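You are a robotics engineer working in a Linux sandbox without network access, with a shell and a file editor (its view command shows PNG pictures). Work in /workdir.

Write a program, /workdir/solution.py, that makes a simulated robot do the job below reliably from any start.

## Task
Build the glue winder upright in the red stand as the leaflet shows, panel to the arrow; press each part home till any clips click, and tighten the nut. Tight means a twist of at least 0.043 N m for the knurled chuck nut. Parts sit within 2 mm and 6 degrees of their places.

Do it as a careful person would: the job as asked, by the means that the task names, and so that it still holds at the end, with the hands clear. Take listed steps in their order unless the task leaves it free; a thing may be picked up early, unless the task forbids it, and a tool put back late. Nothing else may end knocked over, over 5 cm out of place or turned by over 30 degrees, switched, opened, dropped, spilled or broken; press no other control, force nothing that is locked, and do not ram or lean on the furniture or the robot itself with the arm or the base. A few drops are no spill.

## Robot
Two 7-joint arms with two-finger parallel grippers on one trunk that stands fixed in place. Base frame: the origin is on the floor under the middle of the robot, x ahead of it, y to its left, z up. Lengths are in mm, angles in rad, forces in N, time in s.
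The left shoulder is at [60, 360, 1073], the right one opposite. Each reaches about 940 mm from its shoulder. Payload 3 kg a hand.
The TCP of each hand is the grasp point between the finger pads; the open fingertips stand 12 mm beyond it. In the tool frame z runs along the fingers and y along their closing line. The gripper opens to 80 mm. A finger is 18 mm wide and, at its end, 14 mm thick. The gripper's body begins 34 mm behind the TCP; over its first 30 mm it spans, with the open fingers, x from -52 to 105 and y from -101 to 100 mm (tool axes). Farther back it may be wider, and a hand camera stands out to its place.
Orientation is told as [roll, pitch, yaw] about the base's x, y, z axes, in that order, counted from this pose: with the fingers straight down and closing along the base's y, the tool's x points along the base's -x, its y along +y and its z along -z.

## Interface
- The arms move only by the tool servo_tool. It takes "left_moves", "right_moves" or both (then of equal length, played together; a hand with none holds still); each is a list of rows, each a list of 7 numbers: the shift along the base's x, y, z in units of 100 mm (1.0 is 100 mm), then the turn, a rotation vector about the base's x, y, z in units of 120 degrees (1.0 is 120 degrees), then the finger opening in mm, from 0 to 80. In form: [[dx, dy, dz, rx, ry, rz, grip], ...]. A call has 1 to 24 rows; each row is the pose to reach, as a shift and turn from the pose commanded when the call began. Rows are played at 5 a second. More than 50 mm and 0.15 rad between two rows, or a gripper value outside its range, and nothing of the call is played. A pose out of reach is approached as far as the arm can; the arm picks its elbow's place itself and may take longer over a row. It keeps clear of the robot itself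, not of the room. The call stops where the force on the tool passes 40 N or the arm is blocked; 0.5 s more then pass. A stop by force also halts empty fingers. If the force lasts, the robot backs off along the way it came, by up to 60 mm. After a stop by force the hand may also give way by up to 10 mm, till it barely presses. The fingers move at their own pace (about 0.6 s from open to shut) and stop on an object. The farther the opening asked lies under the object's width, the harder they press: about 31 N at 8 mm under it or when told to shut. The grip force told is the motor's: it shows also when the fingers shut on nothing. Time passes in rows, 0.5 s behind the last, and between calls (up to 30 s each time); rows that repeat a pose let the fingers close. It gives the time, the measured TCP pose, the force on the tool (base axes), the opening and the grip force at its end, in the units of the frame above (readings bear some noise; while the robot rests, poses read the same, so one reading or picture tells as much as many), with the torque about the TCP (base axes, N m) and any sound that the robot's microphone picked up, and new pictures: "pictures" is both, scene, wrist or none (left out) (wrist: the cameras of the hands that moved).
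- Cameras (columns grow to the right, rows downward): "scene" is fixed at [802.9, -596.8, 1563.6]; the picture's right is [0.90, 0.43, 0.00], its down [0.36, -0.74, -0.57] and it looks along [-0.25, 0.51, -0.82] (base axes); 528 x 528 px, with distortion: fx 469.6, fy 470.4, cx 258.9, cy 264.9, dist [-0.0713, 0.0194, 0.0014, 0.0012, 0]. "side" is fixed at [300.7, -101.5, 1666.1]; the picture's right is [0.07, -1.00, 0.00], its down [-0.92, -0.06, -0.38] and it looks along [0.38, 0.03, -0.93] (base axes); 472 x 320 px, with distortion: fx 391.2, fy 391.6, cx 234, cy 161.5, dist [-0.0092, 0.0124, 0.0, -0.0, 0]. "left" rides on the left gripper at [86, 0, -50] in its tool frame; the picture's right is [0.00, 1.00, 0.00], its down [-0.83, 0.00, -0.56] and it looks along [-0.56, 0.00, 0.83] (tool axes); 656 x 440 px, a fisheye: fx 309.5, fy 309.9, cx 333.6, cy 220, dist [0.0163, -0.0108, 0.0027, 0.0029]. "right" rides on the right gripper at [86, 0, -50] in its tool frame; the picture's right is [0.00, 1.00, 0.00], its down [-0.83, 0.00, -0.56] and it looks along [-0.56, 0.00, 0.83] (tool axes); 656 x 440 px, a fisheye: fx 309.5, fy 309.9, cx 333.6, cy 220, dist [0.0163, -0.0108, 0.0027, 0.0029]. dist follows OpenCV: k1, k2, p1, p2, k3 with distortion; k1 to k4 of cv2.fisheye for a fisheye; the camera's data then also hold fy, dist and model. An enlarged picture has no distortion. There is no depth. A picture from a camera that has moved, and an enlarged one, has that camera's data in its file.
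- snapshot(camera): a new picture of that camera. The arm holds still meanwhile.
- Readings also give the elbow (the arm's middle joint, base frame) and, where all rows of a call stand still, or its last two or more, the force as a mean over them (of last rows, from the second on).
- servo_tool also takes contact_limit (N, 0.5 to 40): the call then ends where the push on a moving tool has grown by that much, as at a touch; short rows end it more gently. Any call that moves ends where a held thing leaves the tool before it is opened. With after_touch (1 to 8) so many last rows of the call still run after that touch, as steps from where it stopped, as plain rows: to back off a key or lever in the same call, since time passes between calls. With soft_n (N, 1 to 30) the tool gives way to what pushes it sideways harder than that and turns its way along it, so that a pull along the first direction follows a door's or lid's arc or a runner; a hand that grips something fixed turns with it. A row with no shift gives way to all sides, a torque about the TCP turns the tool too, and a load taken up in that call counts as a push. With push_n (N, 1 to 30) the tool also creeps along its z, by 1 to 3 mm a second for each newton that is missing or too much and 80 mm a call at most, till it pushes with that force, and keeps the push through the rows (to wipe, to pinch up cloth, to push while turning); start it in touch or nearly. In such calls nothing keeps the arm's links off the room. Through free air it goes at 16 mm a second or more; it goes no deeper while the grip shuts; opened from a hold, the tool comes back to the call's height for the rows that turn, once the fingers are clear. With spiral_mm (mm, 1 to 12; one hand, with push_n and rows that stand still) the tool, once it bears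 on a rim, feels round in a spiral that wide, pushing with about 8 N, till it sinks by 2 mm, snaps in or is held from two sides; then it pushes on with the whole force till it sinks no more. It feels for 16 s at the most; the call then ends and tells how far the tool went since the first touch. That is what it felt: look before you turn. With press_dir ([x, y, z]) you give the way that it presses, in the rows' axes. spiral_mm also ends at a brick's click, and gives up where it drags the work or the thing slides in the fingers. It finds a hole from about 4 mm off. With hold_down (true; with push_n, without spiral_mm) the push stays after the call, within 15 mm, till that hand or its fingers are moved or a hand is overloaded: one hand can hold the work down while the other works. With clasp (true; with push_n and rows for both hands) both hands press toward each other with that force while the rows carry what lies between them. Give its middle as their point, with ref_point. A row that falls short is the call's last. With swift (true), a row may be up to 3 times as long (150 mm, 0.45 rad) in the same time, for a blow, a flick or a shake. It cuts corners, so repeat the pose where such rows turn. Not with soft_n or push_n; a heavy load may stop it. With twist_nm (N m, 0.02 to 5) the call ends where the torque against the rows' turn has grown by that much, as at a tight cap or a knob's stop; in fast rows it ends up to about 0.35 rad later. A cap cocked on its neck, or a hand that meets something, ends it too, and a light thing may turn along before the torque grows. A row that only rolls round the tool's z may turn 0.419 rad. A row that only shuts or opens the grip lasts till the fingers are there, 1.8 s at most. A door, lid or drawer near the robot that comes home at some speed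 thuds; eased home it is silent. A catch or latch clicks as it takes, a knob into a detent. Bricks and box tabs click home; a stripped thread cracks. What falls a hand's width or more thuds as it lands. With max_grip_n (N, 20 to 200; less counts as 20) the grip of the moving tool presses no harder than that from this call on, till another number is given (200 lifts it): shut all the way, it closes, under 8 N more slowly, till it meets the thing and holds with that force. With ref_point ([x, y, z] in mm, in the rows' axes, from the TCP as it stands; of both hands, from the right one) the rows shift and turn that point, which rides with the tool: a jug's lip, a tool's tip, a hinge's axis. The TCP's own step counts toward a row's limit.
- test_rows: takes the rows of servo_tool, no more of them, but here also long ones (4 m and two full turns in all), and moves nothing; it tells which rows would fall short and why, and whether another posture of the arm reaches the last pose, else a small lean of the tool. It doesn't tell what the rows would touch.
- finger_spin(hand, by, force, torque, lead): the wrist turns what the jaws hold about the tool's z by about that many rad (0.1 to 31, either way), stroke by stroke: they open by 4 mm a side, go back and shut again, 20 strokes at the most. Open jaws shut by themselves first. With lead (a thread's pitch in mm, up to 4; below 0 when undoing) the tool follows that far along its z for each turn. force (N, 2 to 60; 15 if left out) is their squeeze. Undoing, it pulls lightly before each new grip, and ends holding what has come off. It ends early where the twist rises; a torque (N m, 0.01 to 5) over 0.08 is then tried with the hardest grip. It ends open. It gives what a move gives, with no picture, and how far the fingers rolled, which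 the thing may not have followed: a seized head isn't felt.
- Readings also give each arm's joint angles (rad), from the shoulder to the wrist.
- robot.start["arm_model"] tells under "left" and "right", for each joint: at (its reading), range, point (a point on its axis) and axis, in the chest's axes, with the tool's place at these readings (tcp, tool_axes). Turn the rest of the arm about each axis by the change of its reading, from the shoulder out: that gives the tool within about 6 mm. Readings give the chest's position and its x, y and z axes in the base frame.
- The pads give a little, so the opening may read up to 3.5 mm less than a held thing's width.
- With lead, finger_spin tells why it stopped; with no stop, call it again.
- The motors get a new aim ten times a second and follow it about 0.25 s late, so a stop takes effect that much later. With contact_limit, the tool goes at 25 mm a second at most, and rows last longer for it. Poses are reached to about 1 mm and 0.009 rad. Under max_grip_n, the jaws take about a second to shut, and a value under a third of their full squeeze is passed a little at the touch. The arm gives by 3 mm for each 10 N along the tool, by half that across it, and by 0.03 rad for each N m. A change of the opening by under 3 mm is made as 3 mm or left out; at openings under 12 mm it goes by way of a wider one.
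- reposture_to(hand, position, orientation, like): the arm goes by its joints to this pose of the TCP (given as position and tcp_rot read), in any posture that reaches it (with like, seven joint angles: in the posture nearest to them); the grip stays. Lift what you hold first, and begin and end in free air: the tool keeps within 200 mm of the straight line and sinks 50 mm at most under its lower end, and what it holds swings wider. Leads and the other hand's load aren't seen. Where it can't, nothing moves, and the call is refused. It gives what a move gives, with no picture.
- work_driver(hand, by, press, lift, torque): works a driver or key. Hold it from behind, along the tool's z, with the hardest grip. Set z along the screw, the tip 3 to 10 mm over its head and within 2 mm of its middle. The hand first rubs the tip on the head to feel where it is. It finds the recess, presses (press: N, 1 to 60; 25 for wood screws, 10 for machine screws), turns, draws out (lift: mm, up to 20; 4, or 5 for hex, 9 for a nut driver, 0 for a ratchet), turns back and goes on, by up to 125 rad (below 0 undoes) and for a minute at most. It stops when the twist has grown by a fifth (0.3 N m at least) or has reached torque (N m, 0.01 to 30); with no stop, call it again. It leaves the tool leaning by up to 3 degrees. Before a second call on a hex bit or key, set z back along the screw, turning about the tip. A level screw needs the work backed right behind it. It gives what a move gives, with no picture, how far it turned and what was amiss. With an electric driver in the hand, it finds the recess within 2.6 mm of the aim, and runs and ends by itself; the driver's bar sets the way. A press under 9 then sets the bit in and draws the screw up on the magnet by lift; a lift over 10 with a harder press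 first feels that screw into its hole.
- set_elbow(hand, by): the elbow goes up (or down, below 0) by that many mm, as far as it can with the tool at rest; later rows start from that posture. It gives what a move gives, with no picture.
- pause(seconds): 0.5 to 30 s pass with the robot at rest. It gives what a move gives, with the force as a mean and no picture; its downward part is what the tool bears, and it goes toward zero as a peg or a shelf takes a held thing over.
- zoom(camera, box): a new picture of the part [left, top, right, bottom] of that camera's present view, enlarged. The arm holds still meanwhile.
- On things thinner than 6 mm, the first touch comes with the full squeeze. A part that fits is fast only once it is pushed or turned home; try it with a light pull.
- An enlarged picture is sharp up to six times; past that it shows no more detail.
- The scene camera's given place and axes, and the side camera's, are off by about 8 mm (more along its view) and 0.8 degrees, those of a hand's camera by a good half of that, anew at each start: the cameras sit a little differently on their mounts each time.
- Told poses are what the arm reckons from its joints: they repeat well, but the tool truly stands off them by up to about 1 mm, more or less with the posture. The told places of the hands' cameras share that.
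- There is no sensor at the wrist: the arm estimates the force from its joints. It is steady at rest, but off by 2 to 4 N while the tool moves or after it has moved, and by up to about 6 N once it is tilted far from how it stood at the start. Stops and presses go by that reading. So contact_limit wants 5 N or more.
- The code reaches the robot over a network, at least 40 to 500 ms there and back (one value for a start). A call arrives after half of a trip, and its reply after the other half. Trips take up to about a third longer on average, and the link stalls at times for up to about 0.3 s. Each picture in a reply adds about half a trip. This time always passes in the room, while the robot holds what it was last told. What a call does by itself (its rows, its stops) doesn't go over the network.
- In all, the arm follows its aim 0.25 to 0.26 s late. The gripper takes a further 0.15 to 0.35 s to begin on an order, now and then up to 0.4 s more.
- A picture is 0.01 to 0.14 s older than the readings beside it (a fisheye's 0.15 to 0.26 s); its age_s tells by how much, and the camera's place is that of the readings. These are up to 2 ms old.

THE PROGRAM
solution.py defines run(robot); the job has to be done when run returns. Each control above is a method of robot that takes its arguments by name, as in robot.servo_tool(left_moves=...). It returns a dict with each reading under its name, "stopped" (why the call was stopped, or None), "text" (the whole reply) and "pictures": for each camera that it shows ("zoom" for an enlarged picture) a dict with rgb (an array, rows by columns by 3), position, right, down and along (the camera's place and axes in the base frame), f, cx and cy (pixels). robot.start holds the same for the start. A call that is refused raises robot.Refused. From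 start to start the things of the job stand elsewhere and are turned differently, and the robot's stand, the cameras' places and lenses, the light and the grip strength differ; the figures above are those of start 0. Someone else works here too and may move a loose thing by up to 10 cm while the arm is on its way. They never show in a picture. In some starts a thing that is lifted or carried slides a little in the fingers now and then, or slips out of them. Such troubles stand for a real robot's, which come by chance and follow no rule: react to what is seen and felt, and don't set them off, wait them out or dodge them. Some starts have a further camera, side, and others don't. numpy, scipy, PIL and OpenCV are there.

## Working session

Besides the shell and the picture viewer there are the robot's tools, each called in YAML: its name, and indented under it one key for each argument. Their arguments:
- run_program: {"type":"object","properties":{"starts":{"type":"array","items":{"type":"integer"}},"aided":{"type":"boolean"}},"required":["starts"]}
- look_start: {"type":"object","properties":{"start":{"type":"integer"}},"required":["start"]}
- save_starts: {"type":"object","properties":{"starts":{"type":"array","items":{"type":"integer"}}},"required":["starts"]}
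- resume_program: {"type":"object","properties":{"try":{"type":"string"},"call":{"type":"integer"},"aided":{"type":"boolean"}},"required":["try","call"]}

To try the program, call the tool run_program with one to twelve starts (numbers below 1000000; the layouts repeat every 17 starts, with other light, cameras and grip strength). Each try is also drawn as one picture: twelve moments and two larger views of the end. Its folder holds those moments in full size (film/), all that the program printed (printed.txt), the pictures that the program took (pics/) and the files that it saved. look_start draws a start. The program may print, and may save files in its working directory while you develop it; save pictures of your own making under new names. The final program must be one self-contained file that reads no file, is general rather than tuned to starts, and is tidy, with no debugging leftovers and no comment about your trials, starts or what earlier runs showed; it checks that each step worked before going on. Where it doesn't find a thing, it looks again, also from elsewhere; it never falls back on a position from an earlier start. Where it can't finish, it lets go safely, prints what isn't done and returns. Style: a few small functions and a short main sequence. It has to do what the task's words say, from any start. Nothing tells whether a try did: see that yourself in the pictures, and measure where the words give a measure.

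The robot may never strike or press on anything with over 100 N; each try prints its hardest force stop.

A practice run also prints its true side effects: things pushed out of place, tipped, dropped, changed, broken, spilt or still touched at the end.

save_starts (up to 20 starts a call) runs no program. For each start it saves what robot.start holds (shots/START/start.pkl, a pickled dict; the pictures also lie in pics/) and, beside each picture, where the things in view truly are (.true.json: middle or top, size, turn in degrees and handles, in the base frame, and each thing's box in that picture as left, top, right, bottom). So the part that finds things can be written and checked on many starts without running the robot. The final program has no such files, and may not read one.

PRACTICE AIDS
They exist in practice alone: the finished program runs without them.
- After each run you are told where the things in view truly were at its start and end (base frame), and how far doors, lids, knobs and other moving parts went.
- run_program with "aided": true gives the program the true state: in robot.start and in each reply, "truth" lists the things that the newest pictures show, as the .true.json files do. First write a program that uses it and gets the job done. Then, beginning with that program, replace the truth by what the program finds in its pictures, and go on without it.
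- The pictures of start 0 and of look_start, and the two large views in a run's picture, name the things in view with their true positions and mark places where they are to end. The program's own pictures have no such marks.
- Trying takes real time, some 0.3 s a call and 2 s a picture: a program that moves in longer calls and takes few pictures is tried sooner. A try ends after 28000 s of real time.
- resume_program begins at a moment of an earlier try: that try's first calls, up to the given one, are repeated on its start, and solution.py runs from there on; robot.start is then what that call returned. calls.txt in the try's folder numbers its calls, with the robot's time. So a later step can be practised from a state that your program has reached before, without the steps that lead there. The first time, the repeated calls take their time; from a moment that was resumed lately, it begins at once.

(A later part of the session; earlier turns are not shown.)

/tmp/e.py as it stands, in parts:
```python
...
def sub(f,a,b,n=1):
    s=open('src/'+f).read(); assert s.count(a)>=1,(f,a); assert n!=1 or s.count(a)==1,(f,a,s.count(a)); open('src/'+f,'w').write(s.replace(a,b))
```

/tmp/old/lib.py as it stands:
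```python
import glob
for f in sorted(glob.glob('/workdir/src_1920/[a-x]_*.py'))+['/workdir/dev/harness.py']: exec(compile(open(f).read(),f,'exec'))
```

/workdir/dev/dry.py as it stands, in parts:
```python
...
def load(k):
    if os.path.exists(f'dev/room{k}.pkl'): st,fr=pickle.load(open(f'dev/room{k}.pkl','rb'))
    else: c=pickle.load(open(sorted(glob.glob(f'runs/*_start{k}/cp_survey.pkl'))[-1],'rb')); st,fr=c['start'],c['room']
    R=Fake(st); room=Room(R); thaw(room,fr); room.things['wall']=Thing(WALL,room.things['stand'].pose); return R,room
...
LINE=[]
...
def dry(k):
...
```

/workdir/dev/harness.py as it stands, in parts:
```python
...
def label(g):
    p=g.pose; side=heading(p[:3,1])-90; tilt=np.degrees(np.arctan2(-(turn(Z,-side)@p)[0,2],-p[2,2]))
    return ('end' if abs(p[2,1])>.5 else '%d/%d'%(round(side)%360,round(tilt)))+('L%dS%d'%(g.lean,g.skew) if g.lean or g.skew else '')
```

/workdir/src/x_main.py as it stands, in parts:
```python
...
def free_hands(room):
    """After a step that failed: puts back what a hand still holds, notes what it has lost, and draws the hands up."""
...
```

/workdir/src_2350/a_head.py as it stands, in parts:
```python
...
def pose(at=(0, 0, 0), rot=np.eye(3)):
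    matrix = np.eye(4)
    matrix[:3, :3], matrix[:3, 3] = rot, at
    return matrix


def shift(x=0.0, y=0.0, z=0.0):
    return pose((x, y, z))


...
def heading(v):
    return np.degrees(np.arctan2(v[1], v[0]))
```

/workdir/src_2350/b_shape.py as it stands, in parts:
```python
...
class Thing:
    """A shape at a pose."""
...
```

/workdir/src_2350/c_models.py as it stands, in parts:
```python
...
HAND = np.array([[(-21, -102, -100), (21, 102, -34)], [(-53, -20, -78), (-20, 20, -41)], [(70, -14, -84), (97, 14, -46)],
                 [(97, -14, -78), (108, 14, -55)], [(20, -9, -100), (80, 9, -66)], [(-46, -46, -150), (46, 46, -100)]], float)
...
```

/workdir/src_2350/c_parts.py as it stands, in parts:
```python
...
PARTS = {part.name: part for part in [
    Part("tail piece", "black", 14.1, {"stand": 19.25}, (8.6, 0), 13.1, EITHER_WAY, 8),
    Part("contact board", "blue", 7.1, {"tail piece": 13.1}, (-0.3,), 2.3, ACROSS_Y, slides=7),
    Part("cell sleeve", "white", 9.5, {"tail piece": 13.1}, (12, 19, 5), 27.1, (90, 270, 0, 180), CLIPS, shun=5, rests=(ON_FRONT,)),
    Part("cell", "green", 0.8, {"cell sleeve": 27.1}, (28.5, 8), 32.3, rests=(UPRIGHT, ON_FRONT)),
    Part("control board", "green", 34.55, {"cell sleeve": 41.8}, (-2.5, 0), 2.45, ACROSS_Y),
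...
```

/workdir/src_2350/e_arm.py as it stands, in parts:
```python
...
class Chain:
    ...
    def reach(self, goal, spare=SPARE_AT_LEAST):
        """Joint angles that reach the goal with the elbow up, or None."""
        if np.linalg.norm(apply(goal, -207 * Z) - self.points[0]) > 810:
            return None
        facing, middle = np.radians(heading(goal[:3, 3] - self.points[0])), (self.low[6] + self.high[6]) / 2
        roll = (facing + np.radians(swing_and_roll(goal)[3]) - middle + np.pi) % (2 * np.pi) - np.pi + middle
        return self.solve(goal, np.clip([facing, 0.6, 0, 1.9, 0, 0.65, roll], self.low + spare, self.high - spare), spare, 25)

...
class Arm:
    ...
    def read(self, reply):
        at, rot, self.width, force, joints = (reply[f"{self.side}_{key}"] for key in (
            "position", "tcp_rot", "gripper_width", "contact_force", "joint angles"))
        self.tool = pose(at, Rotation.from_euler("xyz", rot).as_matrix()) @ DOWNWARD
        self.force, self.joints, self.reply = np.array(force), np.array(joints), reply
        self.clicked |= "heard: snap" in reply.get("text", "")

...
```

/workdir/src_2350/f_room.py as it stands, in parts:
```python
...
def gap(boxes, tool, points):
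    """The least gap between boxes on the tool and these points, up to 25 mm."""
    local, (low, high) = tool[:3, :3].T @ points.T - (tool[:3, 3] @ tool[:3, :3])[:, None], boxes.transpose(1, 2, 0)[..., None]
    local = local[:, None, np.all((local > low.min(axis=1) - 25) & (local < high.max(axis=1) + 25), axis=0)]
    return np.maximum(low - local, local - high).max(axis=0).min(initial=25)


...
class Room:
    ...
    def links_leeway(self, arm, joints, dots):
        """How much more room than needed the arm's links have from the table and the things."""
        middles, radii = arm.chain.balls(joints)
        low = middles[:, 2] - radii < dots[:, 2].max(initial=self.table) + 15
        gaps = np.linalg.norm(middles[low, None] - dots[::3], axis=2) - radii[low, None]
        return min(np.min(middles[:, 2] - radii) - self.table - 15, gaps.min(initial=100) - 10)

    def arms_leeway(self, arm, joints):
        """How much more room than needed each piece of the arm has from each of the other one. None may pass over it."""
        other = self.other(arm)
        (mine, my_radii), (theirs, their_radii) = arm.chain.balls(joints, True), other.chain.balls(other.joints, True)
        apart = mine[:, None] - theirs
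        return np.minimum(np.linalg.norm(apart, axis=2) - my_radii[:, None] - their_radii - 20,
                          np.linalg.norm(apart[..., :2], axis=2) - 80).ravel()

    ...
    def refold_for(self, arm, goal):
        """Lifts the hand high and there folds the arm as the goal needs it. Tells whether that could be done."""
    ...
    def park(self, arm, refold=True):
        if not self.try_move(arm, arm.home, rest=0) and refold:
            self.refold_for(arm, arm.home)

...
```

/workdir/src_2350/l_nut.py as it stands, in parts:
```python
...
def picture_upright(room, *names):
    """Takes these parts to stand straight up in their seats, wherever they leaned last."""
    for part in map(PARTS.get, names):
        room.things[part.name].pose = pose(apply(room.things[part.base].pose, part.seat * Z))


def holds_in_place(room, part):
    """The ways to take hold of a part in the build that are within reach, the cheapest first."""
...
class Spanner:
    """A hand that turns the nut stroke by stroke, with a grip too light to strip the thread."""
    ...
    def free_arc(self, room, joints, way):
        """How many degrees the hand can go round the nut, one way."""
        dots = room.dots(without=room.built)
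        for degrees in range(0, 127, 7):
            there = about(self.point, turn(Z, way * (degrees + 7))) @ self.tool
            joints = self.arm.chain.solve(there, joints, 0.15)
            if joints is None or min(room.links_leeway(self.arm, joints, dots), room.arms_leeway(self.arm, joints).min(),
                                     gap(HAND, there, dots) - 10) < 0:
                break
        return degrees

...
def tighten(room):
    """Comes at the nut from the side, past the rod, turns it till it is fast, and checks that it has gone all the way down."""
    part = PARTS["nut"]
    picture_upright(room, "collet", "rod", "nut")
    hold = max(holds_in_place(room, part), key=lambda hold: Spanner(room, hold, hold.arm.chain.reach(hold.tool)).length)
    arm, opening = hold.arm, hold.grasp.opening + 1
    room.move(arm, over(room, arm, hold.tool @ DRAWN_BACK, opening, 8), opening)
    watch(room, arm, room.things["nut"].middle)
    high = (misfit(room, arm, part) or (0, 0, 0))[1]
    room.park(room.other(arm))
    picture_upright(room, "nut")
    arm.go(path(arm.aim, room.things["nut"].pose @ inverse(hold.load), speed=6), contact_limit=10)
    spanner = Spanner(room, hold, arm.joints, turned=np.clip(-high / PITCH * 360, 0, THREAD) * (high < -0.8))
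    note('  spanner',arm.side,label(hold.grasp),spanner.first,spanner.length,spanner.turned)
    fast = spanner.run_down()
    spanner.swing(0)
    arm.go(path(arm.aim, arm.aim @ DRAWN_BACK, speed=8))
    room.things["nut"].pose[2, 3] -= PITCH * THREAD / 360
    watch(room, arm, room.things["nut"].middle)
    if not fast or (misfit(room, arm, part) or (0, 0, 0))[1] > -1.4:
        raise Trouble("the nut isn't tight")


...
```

```bash
cd /workdir; cat src/i_plan.py; cat dev/final.sh; cat dev/lib.py | head -30; ls dev/room*.pkl; ls runs/047_start105 runs/047_start105/pics | head -30; ls runs/047_start105/pics | tail -8
```

```text
# ---------------------------------------------------------------- choosing grasps

TILTS = sorted({*range(-165, 181, 15), -50, -40, 40, 50})
SQUARE, ASKEW = ((0, 0),), (*[(lean, 0) for lean in (-8, 8, -16, 16)], *[(0, skew) for skew in (-15, 15, -30, 30)])
EFFORTS = list(itertools.product((SQUARE, ASKEW), (SPARE_AT_EASE, SPARE_AT_LEAST)))
ALL_BUT_LYING = turn(X, 105), turn(Y, 105)  # as far as a hand can turn a part that stands upside down; it tips the rest
FALLS = (0, 20), (30, 30), (60, 40), (75, 35), (75, 50)  # leans and heights from which a part falls upright
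HAND_CORNERS = np.array([corner for box in HAND for corner in itertools.product(*box.T)])


def nearest_rest(at):
    return max((UPRIGHT, UPSIDE_DOWN, ON_FRONT, ON_BACK, ON_SIDE, inverse(ON_SIDE)), key=lambda rest: rest[2, :3] @ at[2, :3])


def at_rest(room, part, at):
    """The pose into which the part tips when it is let go just over the floor."""
    up, middle = at[:3, :3] @ nearest_rest(at)[2, :3], apply(at, part.shape.middle)
    at = about(middle, turn(unit(np.cross(up, Z)), np.degrees(np.arccos(min(up[2], 1))))) @ at
    return shift(z=room.floor(middle) - apply(at, part.shape.skin)[:, 2].min()) @ at


def centred(shape, load):
    """The pose in the tool, shifted to the middle between the fingers."""
    return shift(y=-apply(load, shape.middle)[1]) @ load


class Grasp:
    """A way to hold a part, given by the tool's pose on it and the height from which on the pads bear.

    Where room is short the hand leans to one side or is skewed about the vertical; the part follows as the fingers close."""

    def __init__(self, part, tool, width, tips, cost, lean=0, skew=0):
        self.part, self.pose, self.width, self.cost, self.lean, self.skew = part, tool, width, cost, lean, skew
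        self.opening = max(width + 7 + abs(skew) * min(part.shape.radius, 30) / 30, 14)
        self.stretch, self.boxes = np.arange(max(tips, 0), part.top, 0.1)[:, None] * Z, finger_boxes(width, self.opening)
        corners = PAD[:, ::2] if tool[2, 2] > 0.8 else itertools.product((-8.8, 8.8), (-5, 12.4))  # no margin if upside down
        self.tips = np.array([(x, y, z) for x, z in corners for y in np.unique(self.boxes[[0, 3], :, 1])])

    def firm(self, load):
        """Whether the pads cover enough of the part's axis when it has this pose in the tool."""
        x, _, z = np.abs(apply(load, self.stretch) - 4 * Z).T
        return np.sum((x < 7.5) & (z < 8.6) & (0.78 * x + z < 13)) >= min(0.6 * len(x), 40)

    def on(self, room, at, spare):
        """The tool's pose on the part at a pose, that far over the floor, and the part's pose in the tool then; or None."""
        tool = at @ self.pose
        if abs(tool[2, 1]) > 0.35 or tool[2, 2] > -0.4:
            return None
        leaning = about(apply(tool, 7.5 * Z), turn(Z, self.skew) @ turn(unit(np.cross(tool[:3, 1], Z)), self.lean))
        tips = apply(leaning @ tool, self.tips)
        tool = shift(z=max(0.0, spare - np.min(tips[:, 2] - room.floor(tips, 1.5)))) @ leaning @ tool
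        load = centred(self.part.shape, inverse(tool) @ leaning @ at)
        return (tool, load) if self.firm(load) else None


def grasps_of(part, leans):
    """Grasps across the part, turned about its axis and tilted about the closing line; a round one also from end to end."""
    leans = [(lean, skew) for lean, skew in leans if not (lean and part.is_thin)]
    for side, tilt, tips, (lean, skew) in itertools.product(part.sides or range(0, 360, 30), TILTS, part.tips, leans):
        to_corner = (4 if abs(tilt) < 150 else -5) * np.sin(np.radians(tilt))
        tool = turn(Z, side) @ turn(Y, tilt) @ DOWNWARD @ shift(x=to_corner, z=-7.5)
        cost = 0.6 * part.tips.index(tips) + part.shun * (side in part.sides[2:]) + abs(skew) / 20
        yield Grasp(part, shift(z=tips - apply(tool, PAD)[:, 2].min()) @ tool, part.width(side, tips), tips, cost, lean, skew)
    for side, way, (lean, skew) in itertools.product(range(0, 360, 30), (90, -90), leans):
        if not part.sides and part.shape.high[2] < 40:
            tool = pose(part.shape.middle) @ turn(Z, side) @ turn(X, way) @ shift(z=-6)
            yield Grasp(part, tool, part.shape.high[2], 0, 0.8 + abs(skew) / 20, lean, skew)


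@dataclass(eq=False)
class Move:
    """One grasp that takes a part to a goal, with what it costs and the loose parts that are in its way."""
    arm: Arm
    grasp: Grasp
    tool: np.ndarray
    load: np.ndarray
    cost: float
    blockers: list
    goal: np.ndarray = None
    last: bool = False  # whether the goal is in the build


class Planner:
    """Finds ways to move one part among the other things."""

    def __init__(self, room, part, looks=()):
        self.room, self.part, self.at, self.looks = room, part, room.things[part.name].pose, looks
        self.grasps, self.patience, self.may_lie_level = {}, 30000, False
        self.loose = {name: room.things[name].dots for name in room.loose() if name not in (part.name, "rod")}
        build, foot = room.dots(without={*room.things} - {*room.built} | {part.name}), room.things["stand"].pose[:3, 3]
        self.build = np.r_[build, foot + np.arange(0, build[:, 2].max() - foot[2], 2)[:, None] * Z]  # with its upright axis
        self.fixed = room.dots(without=[part.name, *self.loose, *room.built])
        self.fixtures = np.r_[self.fixed, room.things["stand"].dots]
        self.everything, self.holds, self.reached, self.spare = room.dots(without=[part.name]), {}, {}, SPARE_AT_EASE

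    def judge(self, grasp, tool):
        """What it costs to have the hand there, and the loose parts in its way; None if it can't be there."""
        self.patience -= 1
        corners = apply(tool, HAND_CORNERS)
        headroom = np.min(corners[:, 2] - self.room.floor(corners, 15))
        if (self.patience < 0 or headroom < 4 or gap(HAND, tool, self.fixed) < 6 or (off := gap(HAND, tool, self.build)) < 5
                or gap(grasp.boxes, tool, self.build) < 0.1 or gap(grasp.boxes, tool, self.fixed) < 0.4):
            return None
        gaps = {name: min(gap(grasp.boxes, tool, dots), gap(HAND, tool, dots) - 2)
                for name, dots in self.loose.items() if np.abs(dots[0] - tool[:3, 3]).max() < 220}
        blockers = [name for name in gaps if gaps[name] < 2]
        tight = min([10, headroom, off / 2.5, *[each for each in gaps.values() if each >= 2]])
        return 1.5 * np.arccos(np.clip(-tool[2, 2], -1, 1)) + 3 / tight + 6 * len(blockers), blockers

    def reaches(self, arm, tool, lift=shift(z=50)):
        """Whether the arm gets there, and so lifted too."""
        key = arm.side, lift.tobytes(), self.spare.sum(), tool.round(1).tobytes()
        if key not in self.reached:
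            joints = arm.chain.reach(tool, self.spare)
            self.reached[key] = (joints is not None and self.room.links_leeway(arm, joints, self.everything) > 0
                                 and arm.chain.solve(lift @ tool, joints, SPARE_AT_LEAST / 2) is not None)
        return self.reached[key]

    def holds_at(self, at, leans):
        """The ways to take hold of the part at a pose, the cheapest first.

        The move for which the last look was taken counts as cheaper, and after two looks its arm keeps the task.
        A hold that has come to nothing counts as dearer, and isn't tried a third time."""
        key, dots = (at.tobytes(), leans), apply(at, self.part.shape.dots)
        if leans not in self.grasps:
            self.grasps[leans] = list(grasps_of(self.part, leans))
        if key not in self.holds:
            spare = 0.7 + min(0.0, np.min(dots[:, 2] - self.room.floor(dots, -2))) if at is self.at else 1.1
            holds, arms = [], [self.looks[-1].arm] if at is self.at and len(self.looks) > 1 else self.room.arms
            for grasp in self.grasps[leans]:
                tool, load = grasp.on(self.room, at, spare) or (None, None)
                verdict = tool is not None and gap(HAND, tool, dots) > 4 and self.judge(grasp, tool)
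                if verdict and grasp.skew and cKDTree(apply(tool @ load, self.part.shape.dots)).query(
                        self.everything, distance_upper_bound=2)[0].min() < 2:
                    continue
                tries = verdict and sum(distance(tool, each) < 8 and angle(tool, each) < 14 for each in self.room.tried)
                if verdict and tries < 2:
                    squeeze = 3 / np.clip(gap(grasp.boxes, tool, self.fixtures), 0.5, 10)
                    cost = grasp.cost + verdict[0] + 5 * abs(tool[2, 1]) + 3 * tries + squeeze
                    for arm in arms:
                        begun = any(look.arm is arm and angle(look.tool, tool) < 20 for look in self.looks[-1:])
                        holds.append(Move(arm, grasp, tool, load, cost + arm.effort(tool) - 0.7 * begun, verdict[1]))
            self.holds[key] = sorted(holds, key=lambda hold: hold.cost)
        return self.holds[key]

    def moves(self, at, goals, leans, lift):
        """For each hold of the part at a pose, the best way to one of the goals."""
        for hold in self.holds_at(at, leans):
            options = []
            for goal in goals:
                tool = goal @ inverse(hold.load)
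                tips = apply(tool, hold.grasp.tips)
                verdict = (tool[2, 2] < (0.1 if self.may_lie_level or hold.grasp.width < 7 else -0.4)
                           and np.all(tips[:, 2] > self.room.floor(tips) + 0.3)
                           and self.reaches(hold.arm, hold.tool) and self.judge(hold.grasp, tool))
                if verdict:
                    options.append(replace(hold, goal=goal, cost=hold.cost + verdict[0] + hold.arm.effort(tool),
                                           blockers=hold.blockers + verdict[1]))
            yield from itertools.islice((move for move in sorted(options, key=lambda move: move.cost)
                                         if self.reaches(hold.arm, move.goal @ inverse(hold.load), lift)), 1)

    def best_move(self, at, goals, leans=SQUARE, lift=shift(z=30)):
        return min(itertools.islice(self.moves(at, goals, leans, lift), 6), key=lambda move: move.cost, default=None)

    def seats(self):
        """The poses in the build that are right for the part."""
        spins = (0,) if self.part.name == "housing" else (0, 180) if self.part.sides else range(0, 360, 30)
        seat = self.room.things[self.part.base].pose @ shift(z=self.part.seat + self.part.slides)
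        return [seat @ turn(Z, spin) for spin in spins]

    def free_spots(self, away_from=()):
        """A few level places on the mat and the boards with much room round them, near the robot and off these points."""
        grid = apply(self.room.things["stand"].pose, list(itertools.product(range(-230, 231, 10), range(-170, 101, 10), [0])))
        crowd = np.r_[self.everything[self.everything[:, 2] < self.room.table + 100], np.reshape(away_from, (-1, 3))]
        space, size = cKDTree(crowd[:, :2]).query(grid[:, :2])[0], np.linalg.norm(self.part.shape.high[:2]) + 3
        near = np.min([np.linalg.norm(grid - arm.chain.points[0], axis=1) for arm in self.room.arms], axis=0)
        good = (space > self.part.shape.radius + 8) & (self.room.floor(grid, size) == self.room.floor(grid, -size))
        spots = []
        for spot in grid[good][np.argsort((np.abs(near - 620) / 6 - np.minimum(space, 80))[good])]:
            if len(spots) < 5 and all(np.linalg.norm(spot - other) > 60 for other in spots):
                spots.append(np.r_[spot[:2], self.room.floor(spot)])
        return spots

    def stopovers(self, rests, away_from=()):
        """Poses at free spots in which the part lies flat, in lists by rest and spot. They leave room for fingertips under it."""
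        lift = max(0.6 - self.part.tips[0], 0) * Z
        for rest, spot in itertools.product(rests, self.free_spots(away_from)):
            things = [resting(self.part.shape, rest, yaw, spot + lift) for yaw in range(0, 360, 30)]
            yield [thing.pose for thing in things
                   if np.all(self.room.floor(thing.dots, 3) == spot[2]) and np.all(self.room.floor(thing.dots, -3) == spot[2])]

    def toward_seat(self, at, stops, leans=SQUARE):
        """The first move of a way into the build on which the part is put down so many times, or None."""
        if not stops:
            seats, top = self.seats(), self.room.things[list(self.part.gates)[0]]
            return self.best_move(at, seats, leans, top.pose @ shift(z=top.shape.high[2] + 20) @ inverse(seats[0]))
        is_flat = self.part.shape.high[2] < 8  # it wouldn't stay on its edge
        lying = () if is_flat or at[2, 2] > 0.7 else ALL_BUT_LYING if at[2, 2] < -0.7 else (nearest_rest(at),)
        for goals in self.stopovers((UPRIGHT, *lying)):
            moves = [move for move in (self.best_move(at, [goal], leans) for goal in goals) if move]
            for move in sorted(moves, key=lambda move: move.cost):
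                if self.toward_seat(at_rest(self.room, self.part, move.goal), stops - 1):
                    return move
        return None

    def next_move(self):
        """The next move toward the seat, by the way with the fewest stops; None if there is no way."""
        for stops, leans, self.spare in [(stops, leans, spare) for counts in ((0, 1), (2,)) for leans, spare in EFFORTS
                                         for stops in counts]:
            move = self.toward_seat(self.at, stops, leans)
            if move:
                return replace(move, last=not stops)
        return self.turn_over() if self.at[2, 2] < 0.9 else None

    def turn_over(self):
        """A move for a part that no hand can set upright: it is turned in the air and falls the rest of the way."""
        self.patience, self.may_lie_level = 30000, True
        for (lean, height), spot in itertools.product(FALLS, self.free_spots()[:3]):
            move = self.best_move(self.at, [resting(self.part.shape, turn(axis, lean), yaw, spot + height * Z).pose
                                            for axis in (X, Y) for yaw in range(0, 360, 30)])
            if move:
                return move
        return None

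    def move_aside(self, away_from):
        """A move that takes the part to a free spot off these points, upright if that can be."""
        for leans, self.spare in EFFORTS:
            for goals in self.stopovers((UPRIGHT, nearest_rest(self.at)), away_from):
                move = self.best_move(self.at, goals, leans)
                if move:
                    return move
        raise Trouble(f"there is no way to put the {self.part.name} aside")
#!/bin/bash
cd /workdir; cat src/[a-x]_*.py | grep -vE '^\s*note\(' > solution.py; python3 -m py_compile solution.py && wc -l solution.py; grep -n "note(" solution.py
import glob
for f in sorted(glob.glob('/workdir/src/[a-x]_*.py'))+['/workdir/dev/harness.py']: exec(compile(open(f).read(),f,'exec'))
dev/room18.pkl
dev/room19.pkl
dev/room20.pkl
dev/room21.pkl
dev/room22.pkl
dev/room23.pkl
dev/room24.pkl
dev/room25.pkl
dev/room26.pkl
dev/room29.pkl
dev/room31.pkl
dev/room33.pkl
runs/047_start105:
calls.txt
film
film.png
pics
printed.txt
solution.py

runs/047_start105/pics:
000_left.json
000_left.png
000_right.json
000_right.png
000_scene.json
000_scene.png
000_side.json
000_side.png
002_zoom.json
002_zoom.png
005_zoom.json
005_zoom.png
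008_zoom.json
008_zoom.png
010_zoom.json
010_zoom.png
014_zoom.json
014_zoom.png
017_zoom.json
017_zoom.png
019_zoom.json
710_zoom.json
710_zoom.png
711_zoom.json
711_zoom.png
722_zoom.json
722_zoom.png
723_zoom.json
723_zoom.png
```

```bash
cd /workdir; cat > /tmp/t10.py <<'E'
import sys; args=sys.argv[1:]; sys.argv=sys.argv[:1]
exec(open('dev/dry.py').read().split("\nif __name__")[0])
for k in args:
    R,room=load(k); LINE.clear()
    print(k,room.things['stand'].pose[:3,3].round())
    for m,p in PARTS.items():
        room.things[m]=Thing(p.shape,room.things[p.base].pose@shift(z=p.seat)); room.built.append(m)
    for a in room.arms: room.park(a)
    for h in holds_in_place(room,PARTS['nut']):
        j=h.arm.chain.reach(h.tool)
        print('  ',h.arm.side,label(h.grasp),'head %.0f'%heading(h.tool[:3,2]),'arc',Spanner(room,h,j).length,j.round(2))
print(room.arms[1].chain.low,room.arms[1].chain.high)
E
timeout 100 python3 /tmp/t10.py 37 20
```

```text
37 [594.   7. 741.]
   left 60/45 head -165 arc 120 [0.25 0.94 0.29 1.16 0.28 1.67 0.7 ]
   right 30/45 head 165 arc 120 [0.39 0.95 0.09 1.1  0.42 1.71 0.64]
   left 90/45 head -135 arc 120 [0.09 0.73 0.37 1.6  0.51 1.22 0.93]
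   right 150/45 head -75 arc 112 [ 1.64  1.49 -1.42  1.43  0.68  1.45 -1.51]
   left 300/50 head 75 arc 120 [ 0.98  0.8  -0.26  1.45 -0.56  1.42 -0.84]
   right 150/50 head -75 arc 105 [ 1.63  1.51 -1.41  1.39  0.61  1.47 -1.47]
   left 300/45 head 75 arc 120 [ 0.93  0.75 -0.21  1.5  -0.54  1.36 -0.84]
   left 90/50 head -135 arc 120 [0.09 0.76 0.36 1.56 0.57 1.29 0.9 ]
   right 0/45 head 135 arc 120 [ 0.42  0.71 -0.02  1.55  0.76  1.33  0.83]
   left 270/50 head 45 arc 112 [ 1.62  0.88 -0.97  1.9  -0.27  0.73 -1.31]
   right 180/50 head -45 arc 112 [ 1.79  1.17 -1.18  1.86  0.24  0.76 -1.62]
   left 270/45 head 45 arc 120 [ 1.39  0.69 -0.72  1.89 -0.51  0.78 -1.19]
20 [594.   7. 740.]
   left 60/45 head -165 arc 120 [0.24 0.93 0.29 1.18 0.28 1.65 0.69]
   right 30/45 head 165 arc 120 [0.39 0.94 0.08 1.12 0.42 1.7  0.64]
   left 90/45 head -135 arc 120 [0.09 0.72 0.37 1.61 0.51 1.21 0.93]
   left 300/50 head 75 arc 120 [ 0.99  0.79 -0.26  1.46 -0.56  1.41 -0.83]
   right 150/45 head -75 arc 112 [ 1.65  1.5  -1.42  1.44  0.68  1.44 -1.5 ]
   left 300/45 head 75 arc 120 [ 0.94  0.75 -0.21  1.51 -0.54  1.35 -0.83]
   right 150/50 head -75 arc 105 [ 1.64  1.51 -1.41  1.4   0.61  1.47 -1.46]
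   left 90/50 head -135 arc 120 [0.08 0.76 0.36 1.57 0.57 1.28 0.89]
   right 0/50 head 135 arc 120 [ 0.39  0.74 -0.    1.52  0.8   1.39  0.81]
   right 0/45 head 135 arc 120 [ 0.43  0.71 -0.02  1.56  0.76  1.32  0.82]
   left 270/50 head 45 arc 112 [ 1.64  0.9  -0.99  1.91 -0.23  0.72 -1.32]
   right 180/45 head -45 arc 120 [ 1.75  1.08 -1.14  1.87  0.23  0.74 -1.64]
[-2.82 -1.69 -2.82  0.6  -2.82 -0.54 -3.61] [2.82 1.69 2.82 3.   2.82 3.08 2.04]
```

```bash
cd /workdir; python3 - <<'E'
exec(open('/tmp/e.py').read())
sub('l_nut.py','''    """Comes at the nut from the side, past the rod, turns it till it is fast, and checks that it has gone all the way down."""
    part = PARTS["nut"]
    picture_upright(room, "collet", "rod", "nut")
    hold = max(holds_in_place(room, part), key=lambda hold: Spanner(room, hold, hold.arm.chain.reach(hold.tool)).length)
    arm, opening = hold.arm, hold.grasp.opening + 1
''','''    """Comes at the nut from the side, past the rod, turns it till it is fast, and checks that it has gone all the way down.

    After a hold that has come to nothing, both arms begin afresh from their home postures."""
    part = PARTS["nut"]
    picture_upright(room, "collet", "rod", "nut")
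    if room.tried:
        for arm in room.arms:
            room.refold_for(arm, arm.home)
    hold = max(holds_in_place(room, part), key=lambda hold: Spanner(room, hold, hold.arm.chain.reach(hold.tool)).length)
    arm, opening = hold.arm, hold.grasp.opening + 1
    room.tried.append(hold.tool)
''')
E
cat > /tmp/t11.py <<'E'
import sys; args=sys.argv[1:]; sys.argv=sys.argv[:1]
exec(open('dev/dry.py').read().split("\nif __name__")[0])
def note(*a):
    if 'spanner' in str(a[0]) or 'refold' in str(a[0]): print('   ',*a[:2],*([] if 'refold' in a[0] else a[2:]))
for k in args:
    R,room=load(k); LINE.clear(); LINE.append('')
    print(k,room.things['stand'].pose[:3,3].round())
    for m,p in PARTS.items():
        room.things[m]=Thing(p.shape,room.things[p.base].pose@shift(z=p.seat)); room.built.append(m)
    for i in range(4):
        try:
            if i: free_hands(room)
            tighten(room)
        except Trouble as e: print('   T',e)
        room.things['nut']=Thing(PARTS['nut'].shape,room.things[PARTS['nut'].base].pose@shift(z=PARTS['nut'].seat))
    print('  short',R.short,flush=True)
E
(timeout 80 python3 /tmp/t11.py 37 & timeout 80 python3 /tmp/t11.py 22 >/tmp/o1 & timeout 80 python3 /tmp/t11.py 25 > /tmp/o2 & wait); cat /tmp/o1 /tmp/o2
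```

```text
37 [594.   7. 741.]
      spanner left 30/45 105.5 120 -0.0
      refold left
      refold right
      refold right
      spanner right 90/45 112.5 120 -0.0
      refold right
      spanner left 270/45 11.0 120 -0.0
      refold left
      refold right
      spanner left 240/45 25.0 120 -0.0
  short 234
22 [630. 113. 740.]
      spanner left 30/45 60.0 120 -0.0
      refold left
      refold right
   T the left arm finds no clear way
      refold left
      refold right
      spanner left 270/50 18.0 120 -0.0
      refold left
      refold right
      spanner left 60/45 60.0 120 -0.0
  short 0
25 [594. -64. 740.]
   T the right arm finds no clear way
      refold left
      refold right
   T the right arm finds no clear way
      refold left
      refold right
      spanner right 90/45 60.0 120 -0.0
      refold left
      refold right
      spanner right 330/50 18.0 120 -0.0
  short 0
```

```bash
cd /workdir; sed -i "s/^        room.things\['nut'\]=Thing(PARTS\['nut'\].shape/        print('   short so far',R.short,getattr(R,'where',''),[a.joints.round(1) for a in room.arms])\n&/" /tmp/t11.py; (timeout 60 python3 /tmp/t11.py 37 & timeout 60 python3 /tmp/t11.py 18 >/tmp/o1 & timeout 60 python3 /tmp/t11.py 29 > /tmp/o2 & wait); cat /tmp/o1 /tmp/o2
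```

```text
37 [594.   7. 741.]
      spanner left 30/45 105.5 120 -0.0
   short so far 0  [array([0.3, 0.8, 0. , 1.2, 0.6, 1.6, 0.8]), array([ 0.3,  0.1,  0.1,  2.3,  0.2,  0.6, -1.1])]
      refold left
      refold right
      refold right
      spanner right 90/45 112.5 120 -0.0
   short so far 0  [array([ 0.4, -0.5,  0.6,  2.9,  0.1,  0.4,  0.7]), array([ 0.8,  1. , -0.1,  1. , -0.5,  1.8, -0.7])]
      refold right
      spanner left 270/45 11.0 120 -0.0
   short so far 0  [array([ 0.8,  0.9, -0. ,  1.1, -0.5,  1.7, -0.7]), array([ 0.5, -0.8,  0.8,  2.9,  0.4,  0.6,  0.7])]
      refold left
      refold right
      spanner left 240/45 25.0 120 -0.0
   short so far 234 tighten [array([ 1.5,  1.1, -1.1,  1.6, -2.6, -0.5,  0.7]), array([ 0.2,  0. , -0.2,  2.3,  0.5,  0.8, -1.8])]
  short 234
18 [593. -63. 740.]
   T the right arm finds no clear way
   short so far 0  [array([-0.1, -0.5, -0.2,  2.5, -0.1,  1.1, -0.3]), array([ 0.2, -0.3,  0.1,  2.4,  0.1,  1. ,  0.3])]
      refold left
      refold right
   T the right arm finds no clear way
   short so far 0  [array([-0.1, -0.5, -0.2,  2.5, -0.1,  1.1, -0.2]), array([-0.3, -0.5, -0. ,  2.5, -0. ,  1.1, -0.3])]
      refold left
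      refold right
      spanner right 90/45 60.0 120 -0.0
   short so far 0  [array([ 0.5, -0.5,  0.8,  2.8,  0.1,  0.5,  1. ]), array([ 0.7,  0.7,  0. ,  1.4, -0.6,  1.6, -0.7])]
      refold left
      refold right
      spanner right 330/50 18.0 120 -0.0
   short so far 0  [array([ 0.4,  0.2,  0.1,  2.2,  0.2,  0.6, -1. ]), array([0.3, 0.8, 0. , 1.3, 0.6, 1.7, 0.7])]
  short 0
29 [675. -16. 740.]
      spanner right 300/45 14.5 120 -0.0
   short so far 237 tighten [array([ 0.4,  0. ,  0.3,  2.4, -0.1,  0.6,  0.5]), array([-0.2,  1.2,  1.1,  1.2,  2.6, -0.6, -0.7])]
      refold left
      refold right
      spanner left 240/45 14.5 120 -0.0
   short so far 464 tighten [array([ 1.3,  1.2, -1.2,  1.3, -2.2, -0.5,  0.2]), array([ 0.4, -0.3,  0.1,  2.9,  0.3,  0.3, -0.4])]
      refold left
      refold right
      spanner left 60/45 105.5 120 -0.0
   short so far 592 swing [array([0. , 0.9, 0.4, 1.3, 0.5, 1.2, 1.2]), array([ 0.2,  0.2,  0.3,  2.2, -0.2,  0.5,  0.5])]
      refold left
      refold right
      spanner right 270/50 39.0 120 -0.0
   short so far 802 tighten [array([ 0.3,  0. ,  0.1,  2.4,  0.1,  0.6, -0.4]), array([-0.3,  1.2,  1.1,  1.3,  2.7, -0.5, -0.8])]
  short 802
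```

```bash
cd /workdir; python3 - <<'E'
exec(open('/tmp/e.py').read())
sub('l_nut.py','''        """How many degrees the hand can go round the nut, one way."""''','''        """How many degrees the hand can go round the nut, one way, before the wrist gets straight or something is too near."""''')
sub('l_nut.py','''            if joints is None or min(room.links_leeway(self.arm, joints, dots), room.arms_leeway(self.arm, joints).min(),
                                     gap(HAND, there, dots) - 10) < 0:''','''            if joints is None or min(joints[5] - 0.3, room.links_leeway(self.arm, joints, dots),
                                     room.arms_leeway(self.arm, joints).min(), gap(HAND, there, dots) - 10) < 0:''')
E
nproc; for d in runs/046_* runs/047_*; do echo $d $(stat -c '%y' $d/pics/000_left.png | cut -c12-19) $(stat -c '%y' $d/pics/$(ls $d/pics | tail -1) | cut -c12-19) $(stat -c '%y' $d/printed.txt | cut -c12-19) $(wc -l < $d/calls.txt) $(ls $d/pics | wc -l); done
(for k in 29 37 19 21; do timeout 50 python3 /tmp/t11.py $k > /tmp/o$k & done; wait); cat /tmp/o29 /tmp/o37 /tmp/o19 /tmp/o21 | grep -v refold | cut -c1-150
```

```text
2
runs/046_start74 00:00:00 00:00:00 23:23:33 703 400
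runs/046_start85 00:00:00 00:00:00 23:24:09 775 384
runs/046_start87 00:00:00 00:00:00 23:23:54 717 404
runs/046_start89 00:00:00 00:00:00 23:40:19 1161 1180
runs/046_start96 00:00:00 00:00:00 23:34:22 1154 1022
runs/046_start98 00:00:00 00:00:00 23:22:01 672 362
runs/047_start101 00:00:00 00:00:00 00:13:07 702 388
runs/047_start102 00:00:00 00:00:00 00:19:51 900 490
runs/047_start103 00:00:00 00:00:00 00:15:58 700 378
runs/047_start104 00:00:00 00:00:00 00:13:25 723 398
runs/047_start105 00:00:00 00:00:00 00:12:19 678 384
runs/047_start106 00:00:00 00:00:00 00:17:39 835 454
29 [675. -16. 740.]
      spanner right 300/45 28.0 84 -0.0
   short so far 0  [array([ 0.4,  0.2,  0.2,  2.2, -0.2,  0.6,  0.5]), array([ 0.3,  0.8, -0. ,  1.4,  0.8,  1.3,  1. ])]
      spanner right 270/45 56.0 77 -0.0
   short so far 0  [array([ 0.3,  0.2,  0.1,  2.2,  0. ,  0.5, -0.3]), array([ 0.4,  0.6, -0. ,  1.8,  1.1,  0.9,  1.1])]
      spanner right 120/45 63.0 91 -0.0
   short so far 0  [array([ 0.4, -0.5,  0.5,  2.9,  0.1,  0.4,  0.5]), array([ 0.7,  0.8,  0. ,  1.4, -0.8,  1.3, -1. ])]
      spanner left 240/45 21.0 84 -0.0
   short so far 0  [array([ 0.8,  0.9,  0. ,  1.2, -0.8,  1.4, -1. ]), array([ 0.3, -0.5,  0.8,  2.8,  0.2,  0.5,  0.8])]
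  short 0
37 [594.   7. 741.]
      spanner left 30/45 84.0 119 -0.0
   short so far 0  [array([ 0.4,  0.8, -0. ,  1.2,  0.6,  1.6,  0.7]), array([ 0.3,  0.1,  0.1,  2.3,  0.2,  0.6, -1.1])]
      spanner right 90/45 109.0 120 -0.0
   short so far 0  [array([ 0.4, -0.5,  0.6,  2.9,  0.1,  0.4,  0.7]), array([ 0.8,  1. , -0. ,  1. , -0.5,  1.8, -0.7])]
      spanner left 270/45 25.0 120 -0.0
   short so far 0  [array([ 0.8,  0.9, -0. ,  1.1, -0.5,  1.7, -0.7]), array([ 0.5, -0.8,  0.8,  2.9,  0.4,  0.6,  0.7])]
      spanner right 300/45 63.0 112 -0.0
   short so far 0  [array([ 0.3, -0. ,  0.3,  2.5, -0.2,  0.5,  0.5]), array([ 0.4,  0.6, -0. ,  1.7,  0.9,  1.2,  0.9])]
  short 0
19 [594. -63. 740.]
      spanner right 0/45 63.5 120 -0.0
   short so far 0  [array([ 0.4,  0.1,  0.2,  2.4,  0. ,  0.5, -0.2]), array([0.4, 1.1, 0. , 0.8, 0.3, 2. , 0.4])]
   T the right arm finds no clear way
   short so far 0  [array([-0.1, -0.5, -0.2,  2.5, -0.1,  1.1, -0.2]), array([-0.3, -0.5, -0. ,  2.5,  0. ,  1.1, -0.3])]
      spanner right 90/45 42.5 120 -0.0
   short so far 0  [array([ 0.5, -0.5,  0.8,  2.8,  0.1,  0.5,  1. ]), array([ 0.7,  0.7,  0. ,  1.4, -0.6,  1.6, -0.7])]
      spanner right 330/50 32.0 120 -0.0
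   short so far 0  [array([ 0.4,  0.2,  0.1,  2.2,  0.2,  0.6, -1. ]), array([0.3, 0.8, 0. , 1.3, 0.6, 1.7, 0.7])]
  short 0
21 [665.   7. 740.]
      spanner right 270/50 56.0 84 -0.0
   short so far 0  [array([ 0.3,  0.2,  0.1,  2.3,  0.1,  0.5, -0.4]), array([ 0.4,  0.6, -0. ,  1.8,  1.2,  0.9,  1. ])]
      spanner right 120/45 63.0 84 -0.0
   short so far 0  [array([ 0.4, -0.6,  0.5,  3. ,  0.2,  0.5,  0.5]), array([ 0.8,  0.8,  0. ,  1.3, -0.8,  1.3, -1. ])]
      spanner right 300/50 21.0 77 -0.0
   short so far 0  [array([ 0.4,  0.2,  0.2,  2.3, -0.2,  0.5,  0.5]), array([ 0.3,  0.8, -0. ,  1.3,  0.9,  1.4,  1. ])]
      spanner left 180/45 91.0 91 -0.0
   short so far 0  [array([ 0.6,  0.4, -0. ,  2. , -1.5,  0.4, -1.2]), array([ 0.3,  1. ,  0.2,  0.8,  0. ,  1.4, -2.2])]
  short 0
```

```bash
cd /workdir; cp -r src src_0028; bash dev/final.sh; awk 'length>130' solution.py | wc -l; diff solution.py runs/047_start105/solution.py
```

```text
2156 solution.py
2
1973c1973
<         """How many degrees the hand can go round the nut, one way, before the wrist gets straight or something is too near."""
---
>         """How many degrees the hand can go round the nut, one way."""
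1978,1979c1978,1979
<             if joints is None or min(joints[5] - 0.3, room.links_leeway(self.arm, joints, dots),
<                                      room.arms_leeway(self.arm, joints).min(), gap(HAND, there, dots) - 10) < 0:
---
>             if joints is None or min(room.links_leeway(self.arm, joints, dots), room.arms_leeway(self.arm, joints).min(),
>                                      gap(HAND, there, dots) - 10) < 0:
2017,2019c2017
<     """Comes at the nut from the side, past the rod, turns it till it is fast, and checks that it has gone all the way down.
< 
<     After a hold that has come to nothing, both arms begin afresh from their home postures."""
---
>     """Comes at the nut from the side, past the rod, turns it till it is fast, and checks that it has gone all the way down."""
2022,2024d2019
<     if room.tried:
<         for arm in room.arms:
<             room.refold_for(arm, arm.home)
2027d2021
<     room.tried.append(hold.tool)
```

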